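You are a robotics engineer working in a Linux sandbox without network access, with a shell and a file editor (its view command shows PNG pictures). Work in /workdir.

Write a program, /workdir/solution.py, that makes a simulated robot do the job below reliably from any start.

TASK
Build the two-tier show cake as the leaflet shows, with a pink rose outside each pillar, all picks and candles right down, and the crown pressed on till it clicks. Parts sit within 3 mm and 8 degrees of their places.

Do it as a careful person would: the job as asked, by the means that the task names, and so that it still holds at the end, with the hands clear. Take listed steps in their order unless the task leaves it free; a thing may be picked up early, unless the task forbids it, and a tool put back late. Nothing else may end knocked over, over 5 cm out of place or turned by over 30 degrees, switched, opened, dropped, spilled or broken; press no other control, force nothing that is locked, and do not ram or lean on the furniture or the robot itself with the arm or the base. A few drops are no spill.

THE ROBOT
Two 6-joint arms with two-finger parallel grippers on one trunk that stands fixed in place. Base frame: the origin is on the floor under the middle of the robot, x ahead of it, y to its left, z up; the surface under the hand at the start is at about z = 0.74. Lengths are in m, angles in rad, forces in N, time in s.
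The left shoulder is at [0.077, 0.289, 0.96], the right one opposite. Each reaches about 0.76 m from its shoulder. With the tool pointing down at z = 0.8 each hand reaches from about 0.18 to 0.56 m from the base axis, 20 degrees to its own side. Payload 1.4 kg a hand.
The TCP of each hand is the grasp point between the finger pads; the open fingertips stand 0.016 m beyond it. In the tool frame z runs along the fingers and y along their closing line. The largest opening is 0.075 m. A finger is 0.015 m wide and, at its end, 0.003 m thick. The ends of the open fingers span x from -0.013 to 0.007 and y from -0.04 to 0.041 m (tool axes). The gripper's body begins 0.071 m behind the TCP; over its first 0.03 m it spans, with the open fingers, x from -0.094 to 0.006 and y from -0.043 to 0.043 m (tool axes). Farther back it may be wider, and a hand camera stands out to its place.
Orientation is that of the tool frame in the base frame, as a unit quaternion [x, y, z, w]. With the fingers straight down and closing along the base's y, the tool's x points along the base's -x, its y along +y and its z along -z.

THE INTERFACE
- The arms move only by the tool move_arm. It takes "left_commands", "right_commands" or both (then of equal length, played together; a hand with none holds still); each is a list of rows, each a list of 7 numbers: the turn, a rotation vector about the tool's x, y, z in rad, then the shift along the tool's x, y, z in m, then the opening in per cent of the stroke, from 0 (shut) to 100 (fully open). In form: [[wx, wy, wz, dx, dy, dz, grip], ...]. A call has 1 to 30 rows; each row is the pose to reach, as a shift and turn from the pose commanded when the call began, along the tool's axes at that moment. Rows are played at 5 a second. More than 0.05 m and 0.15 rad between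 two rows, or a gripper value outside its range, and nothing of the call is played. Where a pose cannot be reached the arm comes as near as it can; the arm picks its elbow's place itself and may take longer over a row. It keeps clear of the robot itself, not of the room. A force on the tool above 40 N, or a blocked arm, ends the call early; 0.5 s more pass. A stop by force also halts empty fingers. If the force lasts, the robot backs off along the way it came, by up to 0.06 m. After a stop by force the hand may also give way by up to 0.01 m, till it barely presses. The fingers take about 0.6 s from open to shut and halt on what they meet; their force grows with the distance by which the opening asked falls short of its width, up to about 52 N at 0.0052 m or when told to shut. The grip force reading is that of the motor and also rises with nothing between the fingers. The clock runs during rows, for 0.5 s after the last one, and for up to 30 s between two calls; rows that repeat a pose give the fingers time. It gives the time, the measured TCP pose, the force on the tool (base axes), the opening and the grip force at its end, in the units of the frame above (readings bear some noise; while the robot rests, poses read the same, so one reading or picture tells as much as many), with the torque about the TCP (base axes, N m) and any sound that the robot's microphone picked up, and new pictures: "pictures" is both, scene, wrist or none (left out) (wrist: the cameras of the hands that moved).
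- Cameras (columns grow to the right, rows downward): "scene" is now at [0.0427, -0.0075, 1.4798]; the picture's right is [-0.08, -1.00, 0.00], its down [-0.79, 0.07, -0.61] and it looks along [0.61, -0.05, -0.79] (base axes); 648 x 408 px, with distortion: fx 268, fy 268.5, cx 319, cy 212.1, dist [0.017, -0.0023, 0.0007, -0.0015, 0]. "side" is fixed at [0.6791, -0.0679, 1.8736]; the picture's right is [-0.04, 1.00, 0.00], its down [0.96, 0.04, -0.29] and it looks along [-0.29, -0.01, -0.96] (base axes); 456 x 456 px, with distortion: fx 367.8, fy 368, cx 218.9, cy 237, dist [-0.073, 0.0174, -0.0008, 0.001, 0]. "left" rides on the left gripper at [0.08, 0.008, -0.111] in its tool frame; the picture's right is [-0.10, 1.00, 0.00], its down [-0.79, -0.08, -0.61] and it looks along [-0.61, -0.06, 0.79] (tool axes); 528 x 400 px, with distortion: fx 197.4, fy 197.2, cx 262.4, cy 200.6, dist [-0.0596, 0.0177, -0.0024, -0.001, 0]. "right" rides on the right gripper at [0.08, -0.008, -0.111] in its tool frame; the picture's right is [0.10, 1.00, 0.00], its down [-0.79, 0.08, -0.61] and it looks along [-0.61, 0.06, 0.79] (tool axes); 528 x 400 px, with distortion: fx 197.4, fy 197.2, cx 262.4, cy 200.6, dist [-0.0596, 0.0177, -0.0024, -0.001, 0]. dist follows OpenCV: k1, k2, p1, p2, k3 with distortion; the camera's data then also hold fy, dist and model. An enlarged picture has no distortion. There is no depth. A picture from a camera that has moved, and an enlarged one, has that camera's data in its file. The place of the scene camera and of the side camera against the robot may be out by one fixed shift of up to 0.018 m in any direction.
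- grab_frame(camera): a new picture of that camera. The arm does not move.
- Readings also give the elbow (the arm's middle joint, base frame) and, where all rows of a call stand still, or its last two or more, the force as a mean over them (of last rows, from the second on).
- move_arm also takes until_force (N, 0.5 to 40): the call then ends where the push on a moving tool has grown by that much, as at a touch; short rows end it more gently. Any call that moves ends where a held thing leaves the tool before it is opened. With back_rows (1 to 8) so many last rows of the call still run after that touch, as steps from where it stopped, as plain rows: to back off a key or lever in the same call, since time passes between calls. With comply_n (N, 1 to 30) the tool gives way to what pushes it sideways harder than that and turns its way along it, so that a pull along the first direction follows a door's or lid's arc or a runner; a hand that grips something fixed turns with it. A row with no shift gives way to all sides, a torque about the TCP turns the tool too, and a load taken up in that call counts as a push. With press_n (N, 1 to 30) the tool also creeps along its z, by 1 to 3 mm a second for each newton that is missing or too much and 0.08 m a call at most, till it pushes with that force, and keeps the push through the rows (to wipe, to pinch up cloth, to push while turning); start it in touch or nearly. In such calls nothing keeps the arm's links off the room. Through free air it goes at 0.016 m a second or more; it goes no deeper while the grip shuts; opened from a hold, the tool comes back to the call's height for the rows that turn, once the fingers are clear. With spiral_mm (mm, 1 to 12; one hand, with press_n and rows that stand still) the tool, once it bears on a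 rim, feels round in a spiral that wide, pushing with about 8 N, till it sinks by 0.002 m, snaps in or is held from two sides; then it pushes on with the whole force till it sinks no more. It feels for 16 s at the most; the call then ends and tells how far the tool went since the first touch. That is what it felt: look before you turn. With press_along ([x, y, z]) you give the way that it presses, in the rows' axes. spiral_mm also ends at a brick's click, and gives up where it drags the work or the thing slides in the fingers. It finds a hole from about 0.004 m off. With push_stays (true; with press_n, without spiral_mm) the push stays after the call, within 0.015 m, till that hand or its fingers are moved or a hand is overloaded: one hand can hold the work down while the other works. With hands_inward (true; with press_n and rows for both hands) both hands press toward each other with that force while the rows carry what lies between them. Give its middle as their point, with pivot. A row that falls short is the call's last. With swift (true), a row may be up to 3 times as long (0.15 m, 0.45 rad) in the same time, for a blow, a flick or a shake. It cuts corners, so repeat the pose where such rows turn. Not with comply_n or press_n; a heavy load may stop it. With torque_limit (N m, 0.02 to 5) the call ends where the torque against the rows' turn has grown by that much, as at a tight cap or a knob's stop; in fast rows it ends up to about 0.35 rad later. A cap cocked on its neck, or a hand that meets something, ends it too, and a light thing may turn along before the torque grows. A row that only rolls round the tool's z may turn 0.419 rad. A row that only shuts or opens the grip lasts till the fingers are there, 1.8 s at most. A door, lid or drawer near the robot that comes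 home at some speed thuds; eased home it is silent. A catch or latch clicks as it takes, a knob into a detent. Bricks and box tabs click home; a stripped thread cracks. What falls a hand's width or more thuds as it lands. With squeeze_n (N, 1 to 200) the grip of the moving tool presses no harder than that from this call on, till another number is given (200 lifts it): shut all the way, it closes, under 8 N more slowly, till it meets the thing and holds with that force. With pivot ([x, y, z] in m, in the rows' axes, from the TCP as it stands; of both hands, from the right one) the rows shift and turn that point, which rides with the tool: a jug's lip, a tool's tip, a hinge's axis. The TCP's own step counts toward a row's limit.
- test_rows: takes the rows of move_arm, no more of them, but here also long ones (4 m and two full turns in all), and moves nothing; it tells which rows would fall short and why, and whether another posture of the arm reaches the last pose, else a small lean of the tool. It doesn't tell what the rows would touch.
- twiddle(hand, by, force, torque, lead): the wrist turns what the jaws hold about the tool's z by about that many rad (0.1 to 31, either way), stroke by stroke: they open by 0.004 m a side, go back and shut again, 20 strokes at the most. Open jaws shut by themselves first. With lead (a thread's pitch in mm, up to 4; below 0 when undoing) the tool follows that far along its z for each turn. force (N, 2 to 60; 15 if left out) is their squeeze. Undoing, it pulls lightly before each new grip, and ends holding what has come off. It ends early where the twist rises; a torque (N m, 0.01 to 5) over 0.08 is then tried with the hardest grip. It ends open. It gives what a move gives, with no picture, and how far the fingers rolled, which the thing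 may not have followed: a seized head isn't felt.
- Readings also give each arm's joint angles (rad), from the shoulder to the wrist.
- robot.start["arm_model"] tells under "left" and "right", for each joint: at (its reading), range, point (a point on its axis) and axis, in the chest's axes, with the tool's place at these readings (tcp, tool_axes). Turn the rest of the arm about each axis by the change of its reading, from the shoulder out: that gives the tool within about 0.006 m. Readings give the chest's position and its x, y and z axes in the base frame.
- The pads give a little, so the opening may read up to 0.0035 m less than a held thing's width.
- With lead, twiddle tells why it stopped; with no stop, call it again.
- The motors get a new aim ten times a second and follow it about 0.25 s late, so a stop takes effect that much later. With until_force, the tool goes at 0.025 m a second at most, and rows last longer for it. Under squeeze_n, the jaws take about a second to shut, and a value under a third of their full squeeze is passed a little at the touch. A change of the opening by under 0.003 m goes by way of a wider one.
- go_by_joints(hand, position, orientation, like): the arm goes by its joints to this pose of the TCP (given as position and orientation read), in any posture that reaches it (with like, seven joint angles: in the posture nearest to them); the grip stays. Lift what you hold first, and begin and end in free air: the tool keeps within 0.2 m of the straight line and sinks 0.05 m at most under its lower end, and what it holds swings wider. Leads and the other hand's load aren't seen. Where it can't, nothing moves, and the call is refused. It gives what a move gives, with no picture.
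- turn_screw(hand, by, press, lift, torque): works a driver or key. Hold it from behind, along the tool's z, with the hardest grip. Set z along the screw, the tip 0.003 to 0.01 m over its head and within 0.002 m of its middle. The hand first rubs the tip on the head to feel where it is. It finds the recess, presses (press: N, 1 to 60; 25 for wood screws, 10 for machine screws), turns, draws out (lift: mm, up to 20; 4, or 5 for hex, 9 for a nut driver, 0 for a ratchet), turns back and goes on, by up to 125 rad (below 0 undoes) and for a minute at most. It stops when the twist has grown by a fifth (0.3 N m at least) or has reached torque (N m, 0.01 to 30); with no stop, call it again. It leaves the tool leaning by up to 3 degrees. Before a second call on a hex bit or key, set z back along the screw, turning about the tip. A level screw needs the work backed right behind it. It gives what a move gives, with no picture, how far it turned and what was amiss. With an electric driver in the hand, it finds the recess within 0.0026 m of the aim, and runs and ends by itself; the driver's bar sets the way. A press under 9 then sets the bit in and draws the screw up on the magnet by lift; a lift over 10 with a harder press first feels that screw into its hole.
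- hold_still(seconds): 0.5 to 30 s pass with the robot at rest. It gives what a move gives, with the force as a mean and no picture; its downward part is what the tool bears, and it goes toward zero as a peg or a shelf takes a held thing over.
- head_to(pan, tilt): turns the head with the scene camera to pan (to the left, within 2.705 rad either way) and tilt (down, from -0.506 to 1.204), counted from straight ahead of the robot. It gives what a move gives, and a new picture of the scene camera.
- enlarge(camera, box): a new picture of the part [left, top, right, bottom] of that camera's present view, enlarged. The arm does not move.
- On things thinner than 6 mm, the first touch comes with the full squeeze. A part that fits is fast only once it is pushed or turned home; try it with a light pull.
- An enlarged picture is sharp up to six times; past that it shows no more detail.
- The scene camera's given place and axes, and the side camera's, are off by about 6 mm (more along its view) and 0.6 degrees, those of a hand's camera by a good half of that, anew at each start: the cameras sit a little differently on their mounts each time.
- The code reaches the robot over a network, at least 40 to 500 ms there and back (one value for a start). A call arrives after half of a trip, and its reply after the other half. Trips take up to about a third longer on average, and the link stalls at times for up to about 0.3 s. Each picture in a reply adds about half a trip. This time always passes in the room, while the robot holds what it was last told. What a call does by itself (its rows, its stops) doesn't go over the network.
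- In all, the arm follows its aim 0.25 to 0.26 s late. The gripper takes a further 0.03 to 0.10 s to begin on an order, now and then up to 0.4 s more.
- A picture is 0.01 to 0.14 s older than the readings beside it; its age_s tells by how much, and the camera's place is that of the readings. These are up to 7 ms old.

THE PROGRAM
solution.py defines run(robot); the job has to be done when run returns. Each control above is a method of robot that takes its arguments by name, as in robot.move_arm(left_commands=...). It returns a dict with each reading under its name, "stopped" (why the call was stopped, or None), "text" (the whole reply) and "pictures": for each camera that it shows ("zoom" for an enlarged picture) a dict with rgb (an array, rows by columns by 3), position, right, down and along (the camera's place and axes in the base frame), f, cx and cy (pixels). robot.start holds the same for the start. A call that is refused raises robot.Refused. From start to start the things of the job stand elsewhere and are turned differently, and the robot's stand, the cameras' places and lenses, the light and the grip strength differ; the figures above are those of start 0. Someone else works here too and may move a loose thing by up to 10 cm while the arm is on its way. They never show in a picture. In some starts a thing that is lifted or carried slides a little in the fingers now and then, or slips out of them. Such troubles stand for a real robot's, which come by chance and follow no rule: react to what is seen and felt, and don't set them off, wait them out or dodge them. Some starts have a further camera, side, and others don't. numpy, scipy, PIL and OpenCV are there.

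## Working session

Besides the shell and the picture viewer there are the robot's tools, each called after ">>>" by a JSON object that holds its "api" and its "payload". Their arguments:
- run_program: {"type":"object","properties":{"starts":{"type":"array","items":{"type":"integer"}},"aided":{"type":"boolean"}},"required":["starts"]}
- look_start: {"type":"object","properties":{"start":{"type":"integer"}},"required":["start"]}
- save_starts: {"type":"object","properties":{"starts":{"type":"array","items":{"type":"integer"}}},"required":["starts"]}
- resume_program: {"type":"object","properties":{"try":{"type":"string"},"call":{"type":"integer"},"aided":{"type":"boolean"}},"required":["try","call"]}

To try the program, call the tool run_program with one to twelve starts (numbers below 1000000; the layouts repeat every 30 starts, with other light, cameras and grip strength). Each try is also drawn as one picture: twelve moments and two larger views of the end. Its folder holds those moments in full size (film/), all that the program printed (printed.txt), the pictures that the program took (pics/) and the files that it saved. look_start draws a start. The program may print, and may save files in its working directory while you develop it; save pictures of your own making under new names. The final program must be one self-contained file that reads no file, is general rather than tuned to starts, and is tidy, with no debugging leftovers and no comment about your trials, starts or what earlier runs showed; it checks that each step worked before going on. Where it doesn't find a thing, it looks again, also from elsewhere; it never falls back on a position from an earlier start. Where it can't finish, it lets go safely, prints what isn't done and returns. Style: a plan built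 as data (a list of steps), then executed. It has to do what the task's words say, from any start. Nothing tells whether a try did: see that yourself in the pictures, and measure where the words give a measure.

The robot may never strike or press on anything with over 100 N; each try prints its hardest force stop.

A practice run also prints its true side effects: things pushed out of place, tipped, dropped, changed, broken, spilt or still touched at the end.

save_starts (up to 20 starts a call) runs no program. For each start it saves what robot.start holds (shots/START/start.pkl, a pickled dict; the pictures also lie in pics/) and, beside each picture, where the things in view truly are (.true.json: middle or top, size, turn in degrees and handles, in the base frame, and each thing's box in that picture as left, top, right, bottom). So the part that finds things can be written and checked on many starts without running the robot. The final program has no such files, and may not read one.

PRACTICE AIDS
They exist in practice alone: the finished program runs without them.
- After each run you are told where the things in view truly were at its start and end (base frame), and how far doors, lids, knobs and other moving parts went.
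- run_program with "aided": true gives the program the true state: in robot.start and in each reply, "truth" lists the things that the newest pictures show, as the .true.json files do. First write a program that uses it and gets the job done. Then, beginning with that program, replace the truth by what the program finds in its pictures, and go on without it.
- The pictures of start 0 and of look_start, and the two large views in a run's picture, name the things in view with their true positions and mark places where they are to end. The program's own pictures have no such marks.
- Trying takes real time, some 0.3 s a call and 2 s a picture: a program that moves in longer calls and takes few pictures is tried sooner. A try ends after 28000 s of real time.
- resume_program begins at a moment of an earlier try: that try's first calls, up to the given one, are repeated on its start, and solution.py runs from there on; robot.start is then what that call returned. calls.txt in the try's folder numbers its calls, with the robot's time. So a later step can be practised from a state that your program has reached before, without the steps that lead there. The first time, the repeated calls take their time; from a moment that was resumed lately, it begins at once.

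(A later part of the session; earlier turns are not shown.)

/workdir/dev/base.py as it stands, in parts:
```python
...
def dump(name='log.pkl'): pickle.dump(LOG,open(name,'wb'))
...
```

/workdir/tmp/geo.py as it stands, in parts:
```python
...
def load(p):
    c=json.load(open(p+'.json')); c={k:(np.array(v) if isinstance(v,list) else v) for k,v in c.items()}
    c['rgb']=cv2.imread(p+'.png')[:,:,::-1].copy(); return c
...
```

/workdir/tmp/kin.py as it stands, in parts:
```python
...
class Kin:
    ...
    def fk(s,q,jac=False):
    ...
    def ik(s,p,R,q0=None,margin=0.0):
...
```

View /workdir/tmp/a.png

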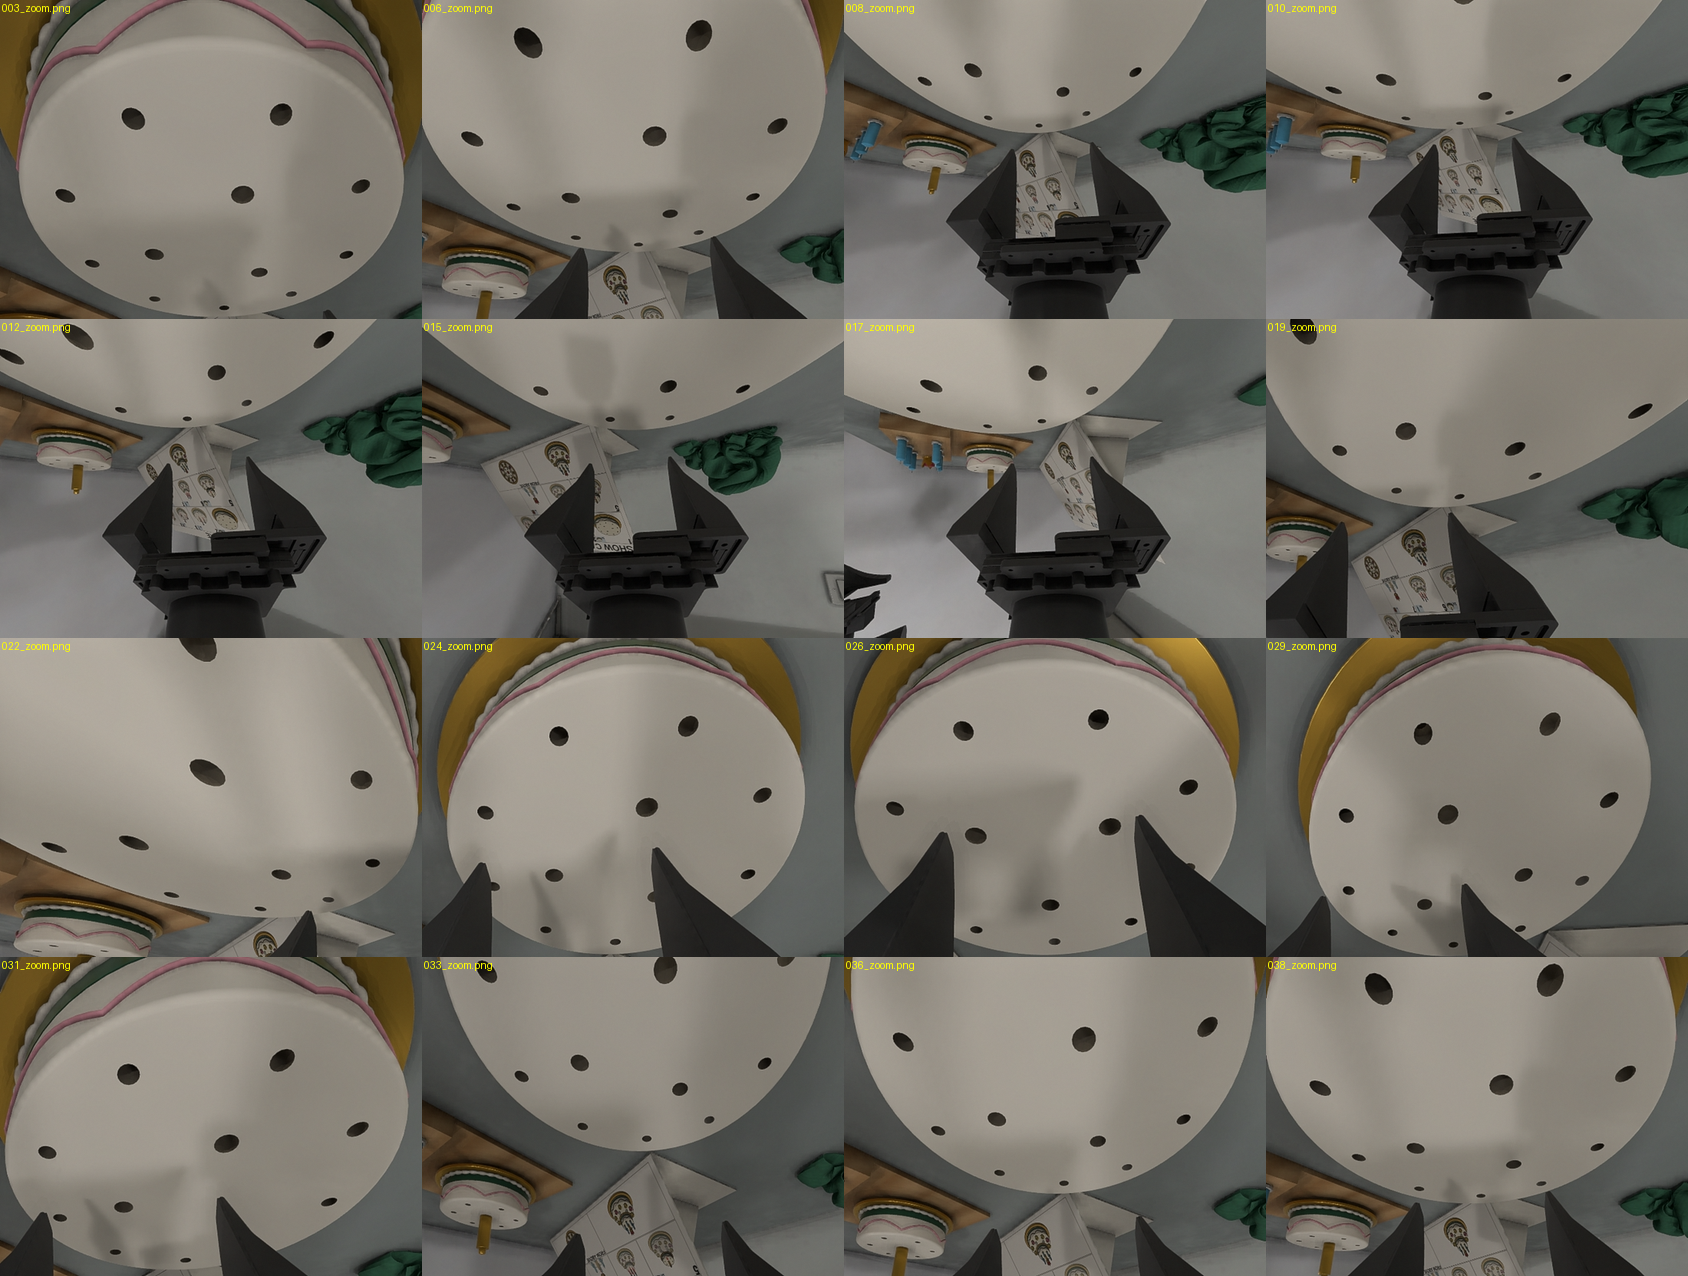

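View /workdir/tmp/b.png

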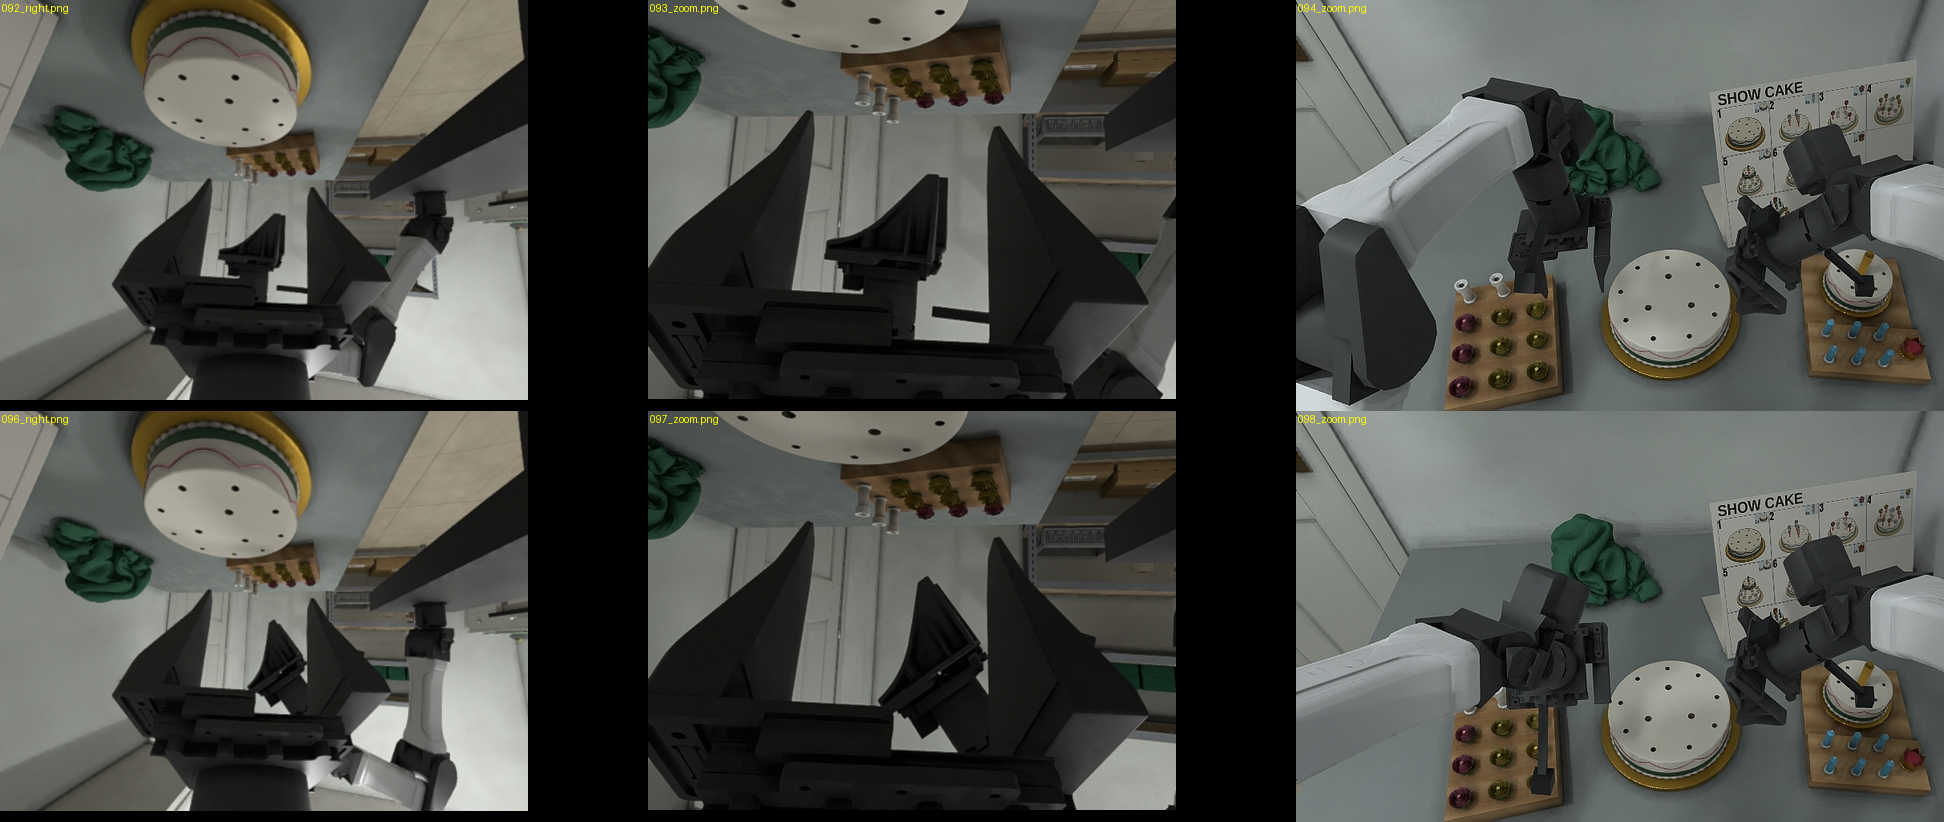

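```bash
cd /workdir; cat > tmp/pnp.py <<'E'
import pickle,numpy as np,cv2,sys
from scipy.spatial.transform import Rotation as Rot
from scipy.optimize import least_squares
np.set_printoptions(precision=2,suppress=True,linewidth=200)
def pattern(r1=0.042,r2=0.085):
    a=np.radians(np.r_[np.arange(3)*120,np.arange(9)*40]);r=np.r_[[r1]*3,[r2]*9]
    return np.c_[r*np.cos(a),r*np.sin(a),0*a],np.r_[[0.0058]*3,[0.0043]*9]
def blobs(pic):
    g=pic['rgb'].astype(np.float32).mean(2)
    bg=cv2.morphologyEx(cv2.GaussianBlur(g,(0,0),1),cv2.MORPH_CLOSE,cv2.getStructuringElement(cv2.MORPH_ELLIPSE,(61,61)))
    m=(g<0.68*bg)&(bg>90)
    n,l,st,ce=cv2.connectedComponentsWithStats(m.astype(np.uint8));out=[]
    H,W=g.shape
    for i in range(1,n):
        x,y,w,h,a=st[i]
        if a<12 or a>3000 or x==0 or y==0 or x+w==W or y+h==H: continue
        ys,xs=np.nonzero(l==i);C=np.cov(xs,ys)+np.eye(2)/12
        if abs(a/(4*np.pi*np.sqrt(np.linalg.det(C)))-1)>0.04: continue
        out.append([*ce[i],a])
    return np.array(out)
def camR(pic): 
    return Rot.from_matrix(np.array([pic['right'],pic['down'],pic['along']]).T).as_matrix()
def proj(pic,R,t,X):
    Y=(X-t)@R;return Y[...,:2]/Y[...,2:]*pic['f']+[pic['cx'],pic['cy']]
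def centroid(pic,R,t,P,rad):
    a=np.arange(16)*np.pi/8;c=np.c_[np.cos(a),np.sin(a),0*a]
    uv=proj(pic,R,t,P[:,None]+rad[:,None,None]*c);n=np.roll(uv,-1,1);cr=uv[...,0]*n[...,1]-uv[...,1]*n[...,0]
    return ((uv+n)*cr[...,None]).sum(1)/(3*cr.sum(1))[:,None],np.abs(cr.sum(1))/2/0.9745
def solve(pic,cen,yaw,r1=0.042,r2=0.085):
    B=blobs(pic);P,rad=pattern(r1,r2);P=Rot.from_euler('z',yaw,degrees=True).apply(P)+cen
    R0=camR(pic);t0=pic['position'];best=None;rng=np.random.default_rng(0)
    if len(B)<4: return None
    for k in range(30):
        x=np.r_[rng.normal(0,0.03,3),rng.normal(0,0.006,3)]*(k>0)
        for it,th in enumerate([60,30,10,3]):
            R=Rot.from_rotvec(x[:3]).as_matrix()@R0;uv,ar=centroid(pic,R,t0+x[3:],P,rad)
            D=np.linalg.norm(uv[:,None]-B[None,:,:2],axis=2);j=D.argmin(1);ok=(D.min(1)<th)&(D.argmin(0)[j]==np.arange(12))&(np.abs(np.log(ar/B[j,2]))<0.7)
            if ok.sum()<4: break
            f=lambda x:np.r_[(centroid(pic,Rot.from_rotvec(x[:3]).as_matrix()@R0,t0+x[3:],P[ok],rad[ok])[0]-B[j[ok],:2]).ravel(),x[:3]*0.1,x[3:]*1]
            s=least_squares(f,x,method='lm');x=s.x
        else:
            sc=ok.sum()-np.sqrt(np.mean(s.fun**2))
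            if best is None or sc>best[0]: best=(sc,x,ok.sum(),np.sqrt(np.mean(s.fun**2)),np.sqrt(np.median(B[j[ok],2]/ar[ok])))
            if ok.sum()>=7 and best[3]<0.5: break
    return best
if __name__=='__main__':
  for run in sys.argv[1:]:
    L=pickle.load(open(run+'/log.pkl','rb'));res=[]
    for e in L:
        if 'cake' not in e['tag']: continue
        h='left' if e['tag'].startswith('left') else 'right'
        tr=[t for t in L[0]['own']['truth'] if 'lower' in t['name']][0];cen=np.array([*tr['centre'][:2],0.806])
        b=solve(e['pic'],cen,tr['yaw']+90)
        if b is None: print(e['tag'],'none');continue
        x=b[1];r=e['own'] if h+'_position' in e['own'] else e['read']
        Rt=Rot.from_quat(r[h+'_orientation']);tcp=np.array(r[h+'_position'])
        dt=x[3:]+Rot.from_rotvec(x[:3]).apply(tcp-e['pic']['position'])-(tcp-e['pic']['position'])
        print(e['tag'],b[2],'rms %.2f size %.2f'%b[3:5],'rot',np.degrees(x[:3]),'rot tool',np.degrees(Rt.inv().apply(x[:3])),'dcam',x[3:]*1e3,'dtcp',dt*1e3,np.array(r[h+'_joint angles'])[[0,1,3,4,5,6]])
        res.append((h,e,x,b[2],b[3]))
    pickle.dump(res,open(run+'/pnp.pkl','wb'))
E
python3 tmp/pnp.py runs/005_start0 runs/005_start7;  python3 -c "
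import pickle
L=pickle.load(open('runs/005_start0/log.pkl','rb'));print(L[0]['own'].keys())"
```

```text
leftcake0 12 rms 0.06 size 1.02 rot [ 0.13  1.75 -1.35] rot tool [1.51 1.51 0.59] dcam [ 0.88 10.17 -1.78] dtcp [-2.39  7.94 -4.99] [0.61 0.47 1.64 0.41 1.57 0.  ]
leftcake1 10 rms 0.05 size 1.02 rot [ 0.18  1.81 -1.28] rot tool [1.48 1.57 0.52] dcam [ 1.65 11.56 -2.  ] dtcp [-1.61  9.53 -5.36] [ 0.62  0.67  1.46  0.4   1.57 -0.  ]
leftcake2 5 rms 0.04 size 1.01 rot [ 0.15  1.82 -1.55] rot tool [1.67 1.56 0.72] dcam [ 1.22 10.74 -2.74] dtcp [-2.42  8.2  -6.08] [ 0.62  0.92  1.    0.59  1.57 -0.  ]
leftcake3 4 rms 0.02 size 1.01 rot [ 0.38  1.62 -1.69] rot tool [1.63 1.54 0.77] dcam [ 0.96 10.79 -4.28] dtcp [-2.27  7.92 -7.76] [0.62 0.8  1.34 0.23 1.57 0.  ]
leftcake4 6 rms 0.05 size 1.01 rot [ 0.5   1.55 -1.48] rot tool [1.4  1.55 0.68] dcam [ 2.07 12.21 -3.84] dtcp [-0.73  9.72 -7.37] [ 0.62  0.9   1.13  0.32  1.57 -0.  ]
leftcake5 4 rms 0.03 size 1.01 rot [ 0.77  2.14 -1.58] rot tool [0.89 2.25 1.36] dcam [ 0.98 12.19 -3.34] dtcp [-0.82  8.92 -8.64] [0.69 0.96 1.   0.45 1.92 0.36]
leftcake6 4 rms 0.02 size 1.01 rot [ 0.12  1.55 -1.51] rot tool [1.99 0.85 0.14] dcam [ 1.53  9.26 -4.3 ] dtcp [-2.26  7.83 -6.07] [ 0.56  0.96  1.01  0.45  1.22 -0.37]
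leftcake7 7 rms 0.05 size 1.01 rot [ 0.31  1.84 -1.36] rot tool [1.6  1.57 0.55] dcam [ 2.8  12.15 -3.38] dtcp [-0.92 10.35 -6.66] [0.74 0.9  1.07 0.57 1.57 0.  ]
leftcake8 9 rms 0.07 size 1.01 rot [-0.19  1.94 -1.55] rot tool [1.75 1.64 0.68] dcam [-0.24  9.12 -2.35] dtcp [-3.66  6.03 -5.79] [0.47 0.76 1.32 0.45 1.57 0.  ]
leftcake9 9 rms 0.05 size 1.03 rot [-0.29  2.12 -0.53] rot tool [1.64 1.45 0.24] dcam [ 2.2   9.98 -0.65] dtcp [-1.95  8.88 -2.83] [ 0.69  0.96  0.84  1.16  1.57 -0.  ]
leftcake10 10 rms 0.07 size 1.02 rot [-0.28  2.27 -0.65] rot tool [0.37 2.27 0.59] dcam [-0.56  8.07  1.48] dtcp [-4.48  6.52 -2.22] [0.67 0.96 0.86 1.19 1.67 0.67]
leftcake11 11 rms 0.05 size 1.02 rot [-0.36  2.2  -0.36] rot tool [ 2.25  0.06 -0.03] dcam [ 3.76  9.71 -3.61] dtcp [-0.47  9.07 -3.3 ] [ 0.7   0.96  0.85  1.19  1.47 -0.67]
leftcake12 10 rms 0.06 size 1.02 rot [-0.    2.05 -1.29] rot tool [1.73 1.58 0.62] dcam [ 1.31  9.46 -1.83] dtcp [-3.02  7.59 -4.79] [ 0.69  0.67  1.41  0.64  1.56 -0.  ]
leftcake13 8 rms 0.08 size 1.02 rot [ 0.3   1.68 -1.68] rot tool [1.63 1.54 0.83] dcam [-0.41  9.04 -3.02] dtcp [-3.96  6.31 -6.39] [0.63 0.54 1.36 0.56 1.57 0.  ]
leftcake14 10 rms 0.06 size 1.02 rot [ 0.17  1.79 -1.58] rot tool [1.66 1.55 0.75] dcam [ 0.14  9.19 -2.4 ] dtcp [-3.57  6.65 -5.67] [0.63 0.62 1.36 0.54 1.57 0.  ]
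leftcake15 9 rms 0.06 size 1.02 rot [ 0.13  1.78 -1.54] rot tool [1.66 1.51 0.71] dcam [ 0.75  9.89 -2.38] dtcp [-2.88  7.38 -5.57] [0.63 0.67 1.45 0.41 1.57 0.  ]
leftcake16 9 rms 0.06 size 1.02 rot [ 0.15  1.79 -1.53] rot tool [1.64 1.53 0.72] dcam [ 0.77 10.   -2.45] dtcp [-2.87  7.53 -5.68] [0.63 0.7  1.49 0.35 1.57 0.  ]
leftcake17 9 rms 0.06 size 1.02 rot [ 0.15  1.84 -1.52] rot tool [1.64 1.58 0.72] dcam [ 0.59  9.95 -2.5 ] dtcp [-3.13  7.52 -5.8 ] [0.63 0.69 1.45 0.41 1.57 0.  ]
rightcake0 12 rms 0.08 size 1.01 rot [-0.57  0.93 -1.65] rot tool [0.92 1.08 1.38] dcam [-7.35 -2.61 -4.65] dtcp [-5.94 -6.05 -7.08] [0.58 0.43 1.71 0.39 1.57 0.01]
rightcake1 10 rms 0.06 size 1.01 rot [-0.62  0.94 -1.65] rot tool [0.93 1.12 1.36] dcam [-7.49 -2.89 -4.68] dtcp [-6.02 -6.32 -7.18] [0.6  0.62 1.52 0.38 1.57 0.  ]
rightcake2 4 rms 0.00 size 1.01 rot [-0.68  1.02 -1.51] rot tool [0.87 1.22 1.24] dcam [-7.93 -1.98 -5.19] dtcp [-6.71 -5.22 -7.94] [0.59 0.87 1.1  0.55 1.57 0.  ]
rightcake3 4 rms 0.04 size 1.01 rot [-0.6   1.38 -1.34] rot tool [0.74 1.48 1.14] dcam [-7.21 -2.33 -6.45] dtcp [-5.93 -5.09 -9.87] [0.59 0.75 1.42 0.2  1.57 0.  ]
rightcake4 7 rms 0.09 size 1.01 rot [-0.46  1.21 -1.59] rot tool [0.93 1.26 1.32] dcam [-6.68 -3.32 -6.95] dtcp [-4.88 -6.47 -9.87] [0.6  0.84 1.23 0.27 1.57 0.  ]
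rightcake5 4 rms 0.03 size 1.01 rot [-0.68  1.53 -1.33] rot tool [0.27 1.37 1.62] dcam [-8.32 -3.4  -6.71] dtcp [-6.15 -5.11 -9.78] [ 0.53  0.9   1.11  0.4   1.22 -0.37]
rightcake6 4 rms 0.04 size 1.00 rot [-0.52  0.78 -1.46] rot tool [1.3  0.85 0.76] dcam [-5.06 -0.96 -7.14] dtcp [-4.64 -4.5  -9.18] [0.67 0.91 1.1  0.41 1.92 0.37]
rightcake7 7 rms 0.05 size 1.01 rot [-0.99  0.92 -1.71] rot tool [1.1  1.35 1.32] dcam [-7.14 -4.15 -6.12] dtcp [-5.28 -7.75 -9.14] [0.71 0.84 1.18 0.52 1.57 0.01]
rightcake8 9 rms 0.09 size 1.01 rot [-0.41  1.09 -1.48] rot tool [0.75 1.16 1.27] dcam [-8.11 -0.25 -5.14] dtcp [-7.45 -3.48 -7.7 ] [ 0.45  0.73  1.37  0.44  1.57 -0.  ]
rightcake9 9 rms 0.05 size 1.02 rot [-1.23  0.41 -1.59] rot tool [1.   1.08 1.44] dcam [-7.51 -2.88 -1.63] dtcp [-6.41 -6.98 -3.54] [ 0.66  0.88  0.99  1.09  1.57 -0.  ]
rightcake10 11 rms 0.04 size 1.02 rot [-1.38  0.51 -1.61] rot tool [0.08 1.46 1.63] dcam [-5.85 -8.03 -1.07] dtcp [ -4.03 -10.74  -3.49] [ 0.68  0.89  0.99  1.13  1.46 -0.67]
rightcake11 11 rms 0.18 size 1.01 rot [-1.26  0.24 -1.38] rot tool [1.48 0.19 1.14] dcam [-7.26  2.74 -3.54] dtcp [-7.59 -1.7  -4.  ] [0.64 0.89 0.98 1.13 1.67 0.67]
rightcake12 9 rms 0.04 size 1.01 rot [-1.01  0.69 -1.62] rot tool [1.01 1.17 1.31] dcam [-7.87 -2.95 -3.68] dtcp [-6.55 -6.68 -6.1 ] [0.66 0.62 1.49 0.6  1.58 0.  ]
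rightcake13 8 rms 0.05 size 1.01 rot [-0.57  1.04 -1.34] rot tool [0.75 1.18 1.11] dcam [-8.55 -1.05 -5.84] dtcp [-7.36 -3.85 -8.51] [ 0.6   0.5   1.42  0.54  1.57 -0.  ]
rightcake14 10 rms 0.07 size 1.00 rot [-0.65  0.96 -1.49] rot tool [0.85 1.16 1.22] dcam [-8.11 -1.61 -4.92] dtcp [-6.86 -4.78 -7.51] [0.6  0.59 1.42 0.52 1.57 0.  ]
rightcake15 10 rms 0.06 size 1.02 rot [-0.62  0.95 -1.48] rot tool [0.83 1.13 1.22] dcam [-7.63 -2.36 -4.68] dtcp [-6.36 -5.47 -7.2 ] [0.6  0.63 1.52 0.38 1.57 0.  ]
rightcake16 9 rms 0.06 size 1.01 rot [-0.67  0.95 -1.42] rot tool [0.83 1.16 1.15] dcam [-8.4  -1.35 -5.23] dtcp [-7.23 -4.4  -7.83] [0.6  0.66 1.55 0.32 1.57 0.  ]
rightcake17 10 rms 0.06 size 1.01 rot [-0.7   0.97 -1.44] rot tool [0.84 1.2  1.17] dcam [-8.17 -1.88 -5.26] dtcp [-7.04 -5.   -7.92] [0.6  0.64 1.52 0.38 1.57 0.  ]
leftcake0 12 rms 0.07 size 1.01 rot [1.99 0.78 1.25] rot tool [-1.82  1.66 -0.26] dcam [2.75 1.97 1.18] dtcp [ 3.64  5.89 -2.69] [0.52 0.61 1.43 0.49 1.56 0.  ]
leftcake1 9 rms 0.06 size 1.01 rot [2.05 0.69 1.3 ] rot tool [-1.9   1.63 -0.25] dcam [2.84 2.   1.  ] dtcp [ 3.91  6.03 -2.82] [0.54 0.81 1.2  0.51 1.57 0.  ]
leftcake2 none
leftcake3 5 rms 0.03 size 1.02 rot [ 0.5  -1.19  1.44] rot tool [-1.75 -0.77 -0.33] dcam [10.69 -2.73  9.96] dtcp [13.05  0.28 11.63] [0.54 0.97 1.04 0.37 1.57 0.  ]
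leftcake4 5 rms 0.02 size 1.01 rot [1.83 0.94 1.42] rot tool [-1.76  1.76 -0.24] dcam [ 1.32  1.9  -0.41] dtcp [ 2.82  5.36 -4.65] [0.55 1.11 0.73 0.51 1.57 0.  ]
leftcake5 4 rms 0.06 size 1.01 rot [2.05 0.42 1.27] rot tool [-2.31  0.66  0.49] dcam [ 0.13  4.66 -2.14] dtcp [ 0.44  8.41 -3.88] [0.61 1.23 0.5  0.69 1.91 0.37]
leftcake6 4 rms 0.04 size 1.01 rot [2.12 1.46 1.24] rot tool [-0.85  2.57 -0.92] dcam [-1.8  -0.32 -0.83] dtcp [ 0.07  2.06 -6.85] [ 0.49  1.23  0.51  0.69  1.23 -0.36]
leftcake7 7 rms 0.03 size 1.01 rot [2.16 0.52 1.19] rot tool [-1.82  1.74 -0.17] dcam [ 1.93  2.65 -0.19] dtcp [ 3.26  6.33 -4.23] [ 0.65  1.08  0.72  0.72  1.56 -0.01]
leftcake8 8 rms 0.04 size 1.02 rot [1.9  1.15 1.03] rot tool [-1.65  1.8  -0.11] dcam [ 1.58 -0.18  0.15] dtcp [ 1.62  3.44 -3.97] [0.4  0.96 0.95 0.62 1.57 0.  ]
leftcake9 8 rms 0.15 size 1.01 rot [4.38 3.47 0.63] rot tool [-1.96  5.27 -0.05] dcam [ -4.19   7.25 -10.22] dtcp [ -8.98  15.06 -19.99] [0.56 1.19 0.38 1.29 1.58 0.  ]
leftcake10 10 rms 0.05 size 1.01 rot [2.46 0.11 0.6 ] rot tool [-2.35  0.94 -0.1 ] dcam [-2.27  5.97 -0.78] dtcp [-2.04 10.86 -2.64] [0.57 1.23 0.34 1.37 1.62 0.22]
leftcake11 10 rms 0.35 size 1.02 rot [2.66 0.24 0.71] rot tool [-1.88  1.99 -0.36] dcam [-0.51  4.09  0.6 ] dtcp [-0.06  9.35 -2.91] [ 0.58  1.22  0.38  1.36  1.55 -0.16]
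leftcake12 9 rms 0.03 size 1.01 rot [-0.48 -3.71  1.01] rot tool [-1.94 -3.35 -0.23] dcam [18.03 -7.2  18.01] dtcp [23.6 -6.1 24.7] [ 0.59  0.82  1.15  0.76  1.56 -0.01]
leftcake13 7 rms 0.05 size 1.01 rot [2.07 0.81 1.13] rot tool [-1.77  1.76 -0.04] dcam [0.91 0.15 0.15] dtcp [ 1.86  3.6  -4.06] [ 0.54  0.7   1.1   0.66  1.56 -0.  ]
leftcake14 10 rms 0.05 size 1.01 rot [2.09 0.72 1.05] rot tool [-1.77  1.7  -0.04] dcam [1.76 0.45 1.16] dtcp [ 2.52  4.02 -2.82] [0.54 0.78 1.09 0.65 1.56 0.  ]
leftcake15 8 rms 0.08 size 1.01 rot [2.04 0.74 1.11] rot tool [-1.76  1.68 -0.11] dcam [2.03 1.06 0.89] dtcp [ 2.87  4.67 -3.05] [0.54 0.81 1.2  0.51 1.56 0.  ]
leftcake16 9 rms 0.08 size 1.01 rot [2.08 0.77 1.03] rot tool [-1.73  1.72 -0.05] dcam [1.68 0.52 0.81] dtcp [ 2.39  4.03 -3.23] [0.54 0.83 1.24 0.45 1.56 0.  ]
leftcake17 10 rms 0.06 size 1.01 rot [2.11 0.74 1.08] rot tool [-1.79  1.72 -0.1 ] dcam [2.02 0.98 0.12] dtcp [ 2.77  4.71 -3.89] [0.54 0.82 1.21 0.51 1.56 0.  ]
rightcake0 12 rms 0.07 size 1.02 rot [-0.12  0.03  1.47] rot tool [-0.77  0.09 -1.26] dcam [ 0.02 -2.47 -0.75] dtcp [-1.95  0.1  -0.96] [0.56 0.66 1.34 0.53 1.57 0.  ]
rightcake1 9 rms 0.07 size 1.02 rot [-0.14  0.04  1.52] rot tool [-0.8   0.11 -1.29] dcam [ 0.62 -3.02 -0.85] dtcp [-1.48 -0.4  -1.1 ] [0.57 0.87 1.11 0.55 1.57 0.  ]
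rightcake2 4 rms 0.03 size 1.02 rot [-0.34  0.22  1.56] rot tool [-0.77  0.37 -1.37] dcam [ 1.29 -2.05 -0.97] dtcp [-1.    0.48 -1.82] [0.57 1.27 0.33 0.92 1.57 0.  ]
rightcake3 4 rms 0.02 size 1.02 rot [-0.69  0.19  1.64] rot tool [-0.78  0.53 -1.52] dcam [ 0.43 -2.93 -1.46] dtcp [-1.96 -0.18 -2.79] [0.57 1.03 0.92 0.43 1.57 0.  ]
rightcake4 4 rms 0.03 size 1.02 rot [-0.41 -0.26  1.55] rot tool [-0.76 -0.   -1.44] dcam [ 1.3  -4.47 -1.59] dtcp [-0.82 -1.73 -1.68] [0.58 1.25 0.47 0.64 1.57 0.  ]
rightcake5 6 rms 0.04 size 1.02 rot [-0.3  -0.15  1.71] rot tool [-0.99  0.12 -1.43] dcam [-0.4  -1.56 -2.15] dtcp [-3.55  0.75 -2.51] [ 0.55  1.33  0.3   0.74  1.36 -0.22]
rightcake6 5 rms 0.02 size 1.02 rot [-0.79  0.2   1.62] rot tool [-0.67  0.42 -1.64] dcam [ 1.76 -4.24 -1.39] dtcp [ 0.41 -0.93 -2.47] [0.62 1.33 0.3  0.75 1.82 0.26]
rightcake7 7 rms 0.03 size 1.02 rot [-0.35  0.06  1.5 ] rot tool [-0.66  0.27 -1.36] dcam [ 1.65 -2.49 -1.64] dtcp [-0.68 -0.32 -2.28] [0.68 1.3  0.29 0.95 1.57 0.01]
rightcake8 9 rms 0.09 size 1.02 rot [-0.03  0.08  1.72] rot tool [-0.95  0.08 -1.44] dcam [-0.34 -1.46 -1.18] dtcp [-2.3   1.84 -1.36] [0.44 1.03 0.86 0.67 1.57 0.  ]
rightcake9 10 rms 0.06 size 1.03 rot [0.42 0.27 1.33] rot tool [-0.91 -0.   -1.1 ] dcam [ 1.23 -1.82 -0.95] dtcp [-0.67  0.83 -0.88] [ 0.55  1.26  0.3   1.25  1.58 -0.  ]
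rightcake10 10 rms 0.06 size 1.03 rot [0.36 0.3  1.21] rot tool [-0.82 -0.   -1.01] dcam [ 1.31 -2.01 -1.74] dtcp [-0.66  0.24 -1.71] [ 0.56  1.26  0.29  1.27  1.56 -0.09]
rightcake11 9 rms 0.05 size 1.02 rot [0.34 0.48 1.26] rot tool [-0.87  0.22 -1.06] dcam [ 1.46 -1.85 -2.24] dtcp [-0.64  0.55 -2.58] [0.57 1.26 0.31 1.28 1.58 0.01]
rightcake12 9 rms 0.06 size 1.02 rot [0.04 0.29 1.41] rot tool [-0.78  0.21 -1.19] dcam [ 0.95 -2.29 -1.63] dtcp [-1.3  -0.02 -2.02] [ 0.62  0.87  1.06  0.78  1.57 -0.  ]
rightcake13 7 rms 0.04 size 1.01 rot [-0.38  0.03  1.78] rot tool [-0.9   0.23 -1.57] dcam [-0.89 -0.45 -1.24] dtcp [-3.41  2.55 -1.83] [ 0.58  0.76  0.99  0.7   1.57 -0.  ]
rightcake14 10 rms 0.05 size 1.02 rot [-0.17  0.09  1.78] rot tool [-0.95  0.16 -1.5 ] dcam [-0.47 -1.17 -1.1 ] dtcp [-2.98  1.86 -1.48] [ 0.58  0.85  0.96  0.71  1.57 -0.  ]
rightcake15 10 rms 0.06 size 1.02 rot [-0.17  0.05  1.78] rot tool [-0.94  0.12 -1.51] dcam [-0.51 -1.49 -1.15] dtcp [-3.    1.54 -1.48] [ 0.58  0.87  1.09  0.56  1.57 -0.  ]
rightcake16 9 rms 0.05 size 1.03 rot [-0.17  0.1   1.79] rot tool [-0.96  0.17 -1.51] dcam [-0.23 -1.45 -1.07] dtcp [-2.77  1.59 -1.49] [ 0.58  0.89  1.13  0.5   1.57 -0.  ]
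rightcake17 9 rms 0.08 size 1.02 rot [-0.18  0.15  1.8 ] rot tool [-0.96  0.22 -1.52] dcam [-0.44 -1.33 -1.44] dtcp [-3.03  1.7  -1.94] [ 0.58  0.89  1.09  0.56  1.57 -0.  ]
dict_keys(['stopped', 'text', '2.15 times; it has an f, cx and cy of its own', 'truth'])
```

```bash
cd /workdir; cat > tmp/fit.py <<'E'
import sys;sys.path.insert(0,'tmp')
from kin import *
from pnp import camR
from scipy.optimize import least_squares
np.set_printoptions(precision=2,suppress=True,linewidth=200)
def torque(K,q):
    p,R,J,P=K.fk(q,True);A=J[3:].T
    coms=[(1,1.0,(P[1]+P[2])/2),(2,0.9,(P[2]+P[3])/2),(3,0.4,P[4]),(4,0.4,P[5]),(5,0.8,p+R@[-0.044,0,-0.09])]
    return np.array([sum(A[j]@np.cross(c-P[j],[0,0,-9.81*m]) for i,m,c in coms if i>=j) for j in range(6)])
for n in [0,7]:
  s=pickle.load(open(f'shots/{n}/start.pkl','rb'));res=pickle.load(open(f'runs/005_start{n}/pnp.pkl','rb'))
  for h in ['left','right']:
    K=Kin(s,h);D=[];qp=None
    pc=s['pictures'][h];Rt=Rot.from_quat(s[h+'_orientation']).as_matrix()
    mR=Rt.T@camR(pc);mt=Rt.T@(pc['position']-s[h+'_position'])
    for hh,e,x,m,rms in res:
        if hh!=h: continue
        q=np.array(e['read'][h+'_joint angles'])[[0,1,3,4,5,6]]
        Rc=camR(e['pic']);qq=K.ik(e['pic']['position']-Rc@mR.T@mt,Rc@mR.T,q)
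        sg=np.zeros(6) if qp is None else np.sign(qq-qp)*(np.abs(qq-qp)>0.004);qp=qq
        if m>=7 and rms<0.12: D.append((e['tag'],qq,e['pic'],x,torque(K,qq),sg,np.abs(qq-q).max()))
    def f(z,show=False):
        out=[]
        for tag,q,pic,x,tau,sg,mv in D:
            p0,R0=K.fk(q);p,R=K.fk(q+z[:6]+z[6:12]*tau+z[18:24]*sg)
            Rc=R@Rot.from_rotvec(z[12:15]).as_matrix()@R0.T
            dt=p+R@(mt+z[15:18])-(p0+R0@mt)
            r=np.r_[(Rot.from_matrix(Rc).as_rotvec()-x[:3])*150,(dt-x[3:]+[z[24],z[25],0])*1e3]
            if show: print(tag,np.degrees(r[:3]/150),r[3:],sg,round(mv,3))
            out.append(r)
        return np.r_[np.ravel(out),0.1*z/np.r_[[0.03]*6,[0.005]*6,[0.006]*3,[0.003]*3,[0.003]*6,[0.0005]*2]]
    z=least_squares(f,np.zeros(26),loss='soft_l1',f_scale=0.3).x;f(z,True)
    print(n,h,'dq',np.degrees(z[:6]),'comp',z[6:12]*1e3,'mount',np.degrees(z[12:15]),z[15:18]*1e3,'back',np.degrees(z[18:24]),'tau',D[1][4])
E
python3 tmp/fit.py; grep -n "^left" runs/005_start7/printed.txt | cut -c1-260 | head -14
```

```text
leftcake0 [-0.02  0.03 -0.05] [-0.22 -0.62 -0.09] [0. 0. 0. 0. 0. 0.] 0.003
leftcake1 [-0.04  0.01  0.03] [-0.35 -0.58 -0.42] [ 1.  1. -1. -1. -0. -0.] 0.003
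leftcake7 [ 0.09 -0.02  0.06] [-0.14 -0.46  0.06] [ 1. -1.  1.  1.  1.  1.] 0.004
leftcake8 [ 0.06 -0.09  0.01] [-0.49 -0.1  -0.46] [-1. -1.  1. -1. -0.  0.] 0.004
leftcake9 [-0.07  0.11 -0.14] [0.3  0.35 0.04] [ 1.  1. -1.  1.  0. -0.] 0.002
leftcake10 [-0.09  0.03 -0.32] [-0.03  0.12 -0.11] [-1.  0.  1.  1.  1.  1.] 0.001
leftcake11 [-0.07  0.01 -0.15] [ 0.01 -0.    0.09] [ 1.  1. -1.  1. -1. -1.] 0.004
leftcake12 [-0.02 -0.08 -0.12] [-0.43 -0.47  0.5 ] [-1. -1.  1. -1.  1.  1.] 0.002
leftcake13 [0.03 0.06 0.  ] [0.96 0.08 0.15] [-1. -1. -1. -1.  1.  1.] 0.005
leftcake14 [-0.02  0.01  0.18] [0.86 0.73 0.07] [-0.  1.  1. -1. -0. -0.] 0.004
leftcake15 [0.02 0.01 0.14] [0.1  0.16 0.03] [ 0.  1.  1. -1.  0.  0.] 0.002
leftcake16 [-0.01  0.    0.14] [0.01 0.1  0.11] [-0.  1.  1. -1.  0. -0.] 0.003
leftcake17 [-0.02  0.01  0.14] [ 0.14  0.17 -0.06] [-0. -1. -1.  1. -0. -0.] 0.002
0 left dq [-0.59  0.13 -0.54  1.17 -1.85 -1.08] comp [-0.    0.62  1.05  1.37 -1.5  -0.03] mount [ 0.04 -0.02  0.03] [ 1.55  0.36 -0.74] back [-0.15 -0.02 -0.01 -0.   -0.01 -0.08] tau [ 0.   10.85  6.04  1.22 -0.    0.  ]
rightcake0 [-0.05  0.01  0.14] [-0.61  0.86  0.1 ] [0. 0. 0. 0. 0. 0.] 0.002
rightcake1 [-0.    0.   -0.02] [ 0.02  0.1  -0.11] [ 1.  1. -1. -1. -0. -1.] 0.003
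rightcake4 [-0.02 -0.03 -0.04] [-0.35  0.39 -0.07] [ 1.  1. -1.  1. -0. -0.] 0.004
rightcake7 [0.12 0.01 0.02] [-0.02  0.24  0.2 ] [ 1. -1.  1.  1. -1. -1.] 0.002
rightcake8 [-0.13  0.02  0.1 ] [-0.63  0.18 -0.41] [-1. -1.  1. -1.  0. -1.] 0.002
rightcake9 [0.1  0.09 0.06] [ 0.12 -0.4  -0.12] [ 1.  1. -1.  1. -0. -0.] 0.002
rightcake10 [ 0.03 -0.03  0.11] [-0.08 -0.01  0.1 ] [ 1.  1. -0.  1. -1. -1.] 0.008
rightcake12 [ 0.06  0.04 -0.05] [ 0.35 -0.36 -0.02] [ 1. -1.  1. -1. -1. -1.] 0.003
rightcake13 [-0.07  0.01 -0.07] [0.46 0.01 0.03] [-1. -1. -1. -1. -1. -0.] 0.001
rightcake14 [ 0.01 -0.01 -0.03] [ 0.24 -0.37  0.01] [ 0.  1. -0. -1. -0.  0.] 0.003
rightcake15 [-0.02 -0.01 -0.04] [-0.36  0.3  -0.2 ] [ 0.  1.  1. -1.  0.  0.] 0.003
rightcake16 [ 0.04 -0.02 -0.1 ] [ 0.37 -0.72  0.41] [-0.  1.  1. -1. -0. -0.] 0.003
rightcake17 [ 0.01  0.01 -0.08] [ 0.09 -0.24  0.11] [ 0. -1. -1.  1.  0.  0.] 0.003
0 right dq [-0.08 -0.08 -0.64  0.72  0.85  1.18] comp [ 0.    0.61  2.04  0.69 -0.04 -0.  ] mount [-0.04  0.07 -0.  ] [5.39 1.42 0.41] back [-0.14 -0.04  0.    0.   -0.05 -0.01] tau [ 0.   10.56  6.    1.22  0.    0.  ]
leftcake0 [ 0.02 -0.04 -0.11] [ 0.51 -0.54  0.14] [0. 0. 0. 0. 0. 0.] 0.005
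leftcake1 [0.01 0.12 0.02] [-0.04  0.3  -0.22] [ 1.  1. -1.  1.  1.  0.] 0.007
leftcake7 [0.01 0.05 0.11] [-0.56 -0.37  0.02] [ 1. -1.  1.  1.  1.  1.] 0.01
leftcake8 [ 0.05 -0.23 -0.14] [-1.03 -0.02  0.03] [-1. -1.  1. -1.  1.  1.] 0.008
leftcake10 [ 0.02 -0.05 -0.01] [ 0.28 -0.39  0.17] [ 1.  1. -1.  1.  1.  1.] 0.021
leftcake12 [ 2.64  3.68 -0.23] [-14.61   8.12 -17.65] [ 0. -1.  1. -1.  1.  1.] 0.003
leftcake13 [-0.07  0.08 -0.13] [-0.18  0.25  0.59] [-1. -1. -1. -1.  0.  1.] 0.008
leftcake14 [-0.07 -0.03  0.1 ] [-0.09  0.84 -0.26] [ 0.  1. -1. -1.  0.  0.] 0.009
leftcake15 [-0.05 -0.06  0.05] [ 0.47 -0.32  0.02] [ 0.  1.  1. -1.  0.  0.] 0.005
leftcake16 [-0.08 -0.1   0.12] [ 1.16  0.02 -0.08] [-0.  1.  1. -1. -0. -0.] 0.007
leftcake17 [0.02 0.04 0.04] [0.18 0.01 0.12] [ 0. -1. -1.  1.  0.  0.] 0.006
7 left dq [ 1.24  0.17 -1.59  1.16 -0.42  0.92] comp [-0.    0.69 -1.58 25.79  0.99 -0.  ] mount [-2.89  0.2  -0.26] [-0.01 15.57  4.86] back [-0.19 -0.03 -0.03  0.05 -0.02 -0.04] tau [ 0.   11.82  6.19  1.23  0.    0.  ]
rightcake0 [-0.02  0.05  0.17] [-0.46  0.99 -0.22] [0. 0. 0. 0. 0. 0.] 0.004
rightcake1 [-0.03  0.03 -0.04] [-0.2   0.29 -0.11] [ 1.  1. -1.  1. -0. -0.] 0.004
rightcake7 [ 0.09  0.04 -0.06] [-0.12  0.03  0.  ] [ 1. -1.  1.  1. -1. -1.] 0.013
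rightcake8 [-0.09  0.1   0.09] [-0.3   0.83 -0.38] [-1. -1.  1. -1.  0. -1.] 0.002
rightcake9 [-0.07  0.05  0.1 ] [ 0.21 -0.26 -0.57] [ 1.  1. -1.  1.  0. -1.] 0.004
rightcake10 [-0.02 -0.02  0.19] [0.03 0.04 0.06] [ 1.  1. -1.  1. -1. -1.] 0.002
rightcake11 [ 0.14 -0.04  0.16] [-0.04 -0.07  0.26] [ 1. -1.  1. -0.  1.  1.] 0.023
rightcake12 [ 0.04 -0.07  0.02] [-0.22  0.05  0.06] [ 1. -1.  1. -1. -1. -1.] 0.003
rightcake13 [0.06 0.01 0.01] [ 0.25  0.09 -0.04] [-1. -1. -1. -1.  0. -0.] 0.004
rightcake14 [-0.   -0.01 -0.14] [ 0.47 -0.3   0.1 ] [ 0.  1. -1.  1. -0.  0.] 0.002
rightcake15 [ 0.    0.01 -0.14] [ 0.34 -0.1   0.19] [ 0.  1.  1. -1. -0.  0.] 0.002
rightcake16 [ 0.01 -0.03 -0.14] [-0.03 -0.2   0.12] [ 0.  1.  1. -1.  0.  0.] 0.003
rightcake17 [ 0.02 -0.04 -0.16] [ 0.19 -0.3   0.24] [-0. -0. -1.  1. -0. -0.] 0.003
7 right dq [-0.36 -0.33  0.4  -0.33 -1.03 -1.54] comp [-0.    0.44  0.22  3.36  0.09  0.  ] mount [-0.04 -0.17 -0.15] [-1.94  3.62  0.69] back [-0.16 -0.03 -0.    0.01 -0.08  0.  ] tau [ 0.   12.17  6.23  1.23  0.   -0.  ]
2:left t 6.2 cmd [0.512 0.042 0.896] err [-0.6  1.   0.5] rot [-0.3  0.1 -0. ] F [-1.9, 1.4, -0.1] w 0.0754 0.0 None []
3:left t 7.6 cmd [0.542 0.012 0.866] err [1.4 0.9 3.3] rot [-0.4 -0.3  0.1] F [-3.0, 1.1, -0.2] w 0.0754 0.1 None []
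4:left t 9.3 cmd [ 0.592 -0.018  0.866] err [ 5.6 -1.8 16.3] rot [-1.3 -2.   0.1] F [-2.2, 0.9, -0.5] w 0.0754 0.1 None []
5:left t 10.6 cmd [ 0.592 -0.018  0.866] err [ -1.7   1.7 -14. ] rot [0.9 1.5 0.1] F [7.7, -4.0, -0.6] w 0.0754 0.2 None []
6:left t 11.8 cmd [ 0.612 -0.038  0.866] err [ 1.2 -0.6  3.1] rot [-0.1 -0.3  0.1] F [-4.6, 1.8, 0.4] w 0.0754 0.1 None []
7:left t 13.6 cmd [ 0.612 -0.038  0.866] err [-0.8  1.1 -3.4] rot [-0.1  0.2 -0.3] F [-5.3, 3.9, -1.4] w 0.0754 0.1 None []
8:left t 16.2 cmd [ 0.612 -0.038  0.866] err [-2.8  0.2 -3.2] rot [0.1 0.4 0.1] F [0.9, -0.8, -1.4] w 0.0754 0.0 None []
9:left t 18.0 cmd [ 0.542 -0.068  0.866] err [ 1.5 -1.1  0.6] rot [-0.4 -0.3 -0.5] F [3.6, -3.3, 0.3] w 0.0754 0.0 None []
10:left t 20.1 cmd [0.602 0.072 0.866] err [-2.1 -1.6 -5.1] rot [ 0.3  0.5 -0.1] F [7.8, -3.6, -0.1] w 0.0754 0.0 None []
11:left t 21.9 cmd [0.492 0.012 0.866] err [20.6  3.8 12. ] rot [-3.2 -5.5  1.6] F [0.0, 0.7, -0.5] w 0.0754 0.0 None ["left hand out of reach, approached as far as the arm can: row 5 (row 5: the arm can't take that pose from this posture; short by 0.015 m and
12:left t 23.2 cmd [0.492 0.012 0.866] err [ 6.7  6.7 -0.3] rot [ -0.3  -2.2 -26.1] F [-1.4, 0.6, -0.5] w 0.0754 0.1 None ["left hand out of reach, approached as far as the arm can: row 3 (row 3: the arm can't take that pose from this posture; short by 0.003 m
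13:left t 24.8 cmd [0.492 0.012 0.866] err [-0.3  7.9 -8.6] rot [ 0.2 -0.6 30.9] F [4.7, -2.9, -0.6] w 0.0754 0.1 None ["left hand out of reach, approached as far as the arm can: row 4 (row 4: the arm can't take that pose from this posture; short by 0.002 m an
14:left t 26.4 cmd [0.492 0.012 0.866] err [-2.1  0.3 -6.1] rot [ 0.4  1.7 -0.4] F [6.1, -3.4, 0.3] w 0.0754 0.1 None []
15:left t 28.1 cmd [0.542 0.012 0.956] err [-2.7 -1.3 -5. ] rot [ 0.2  1.  -0.4] F [0.2, -0.1, -0.7] w 0.0754 0.0 None []
```

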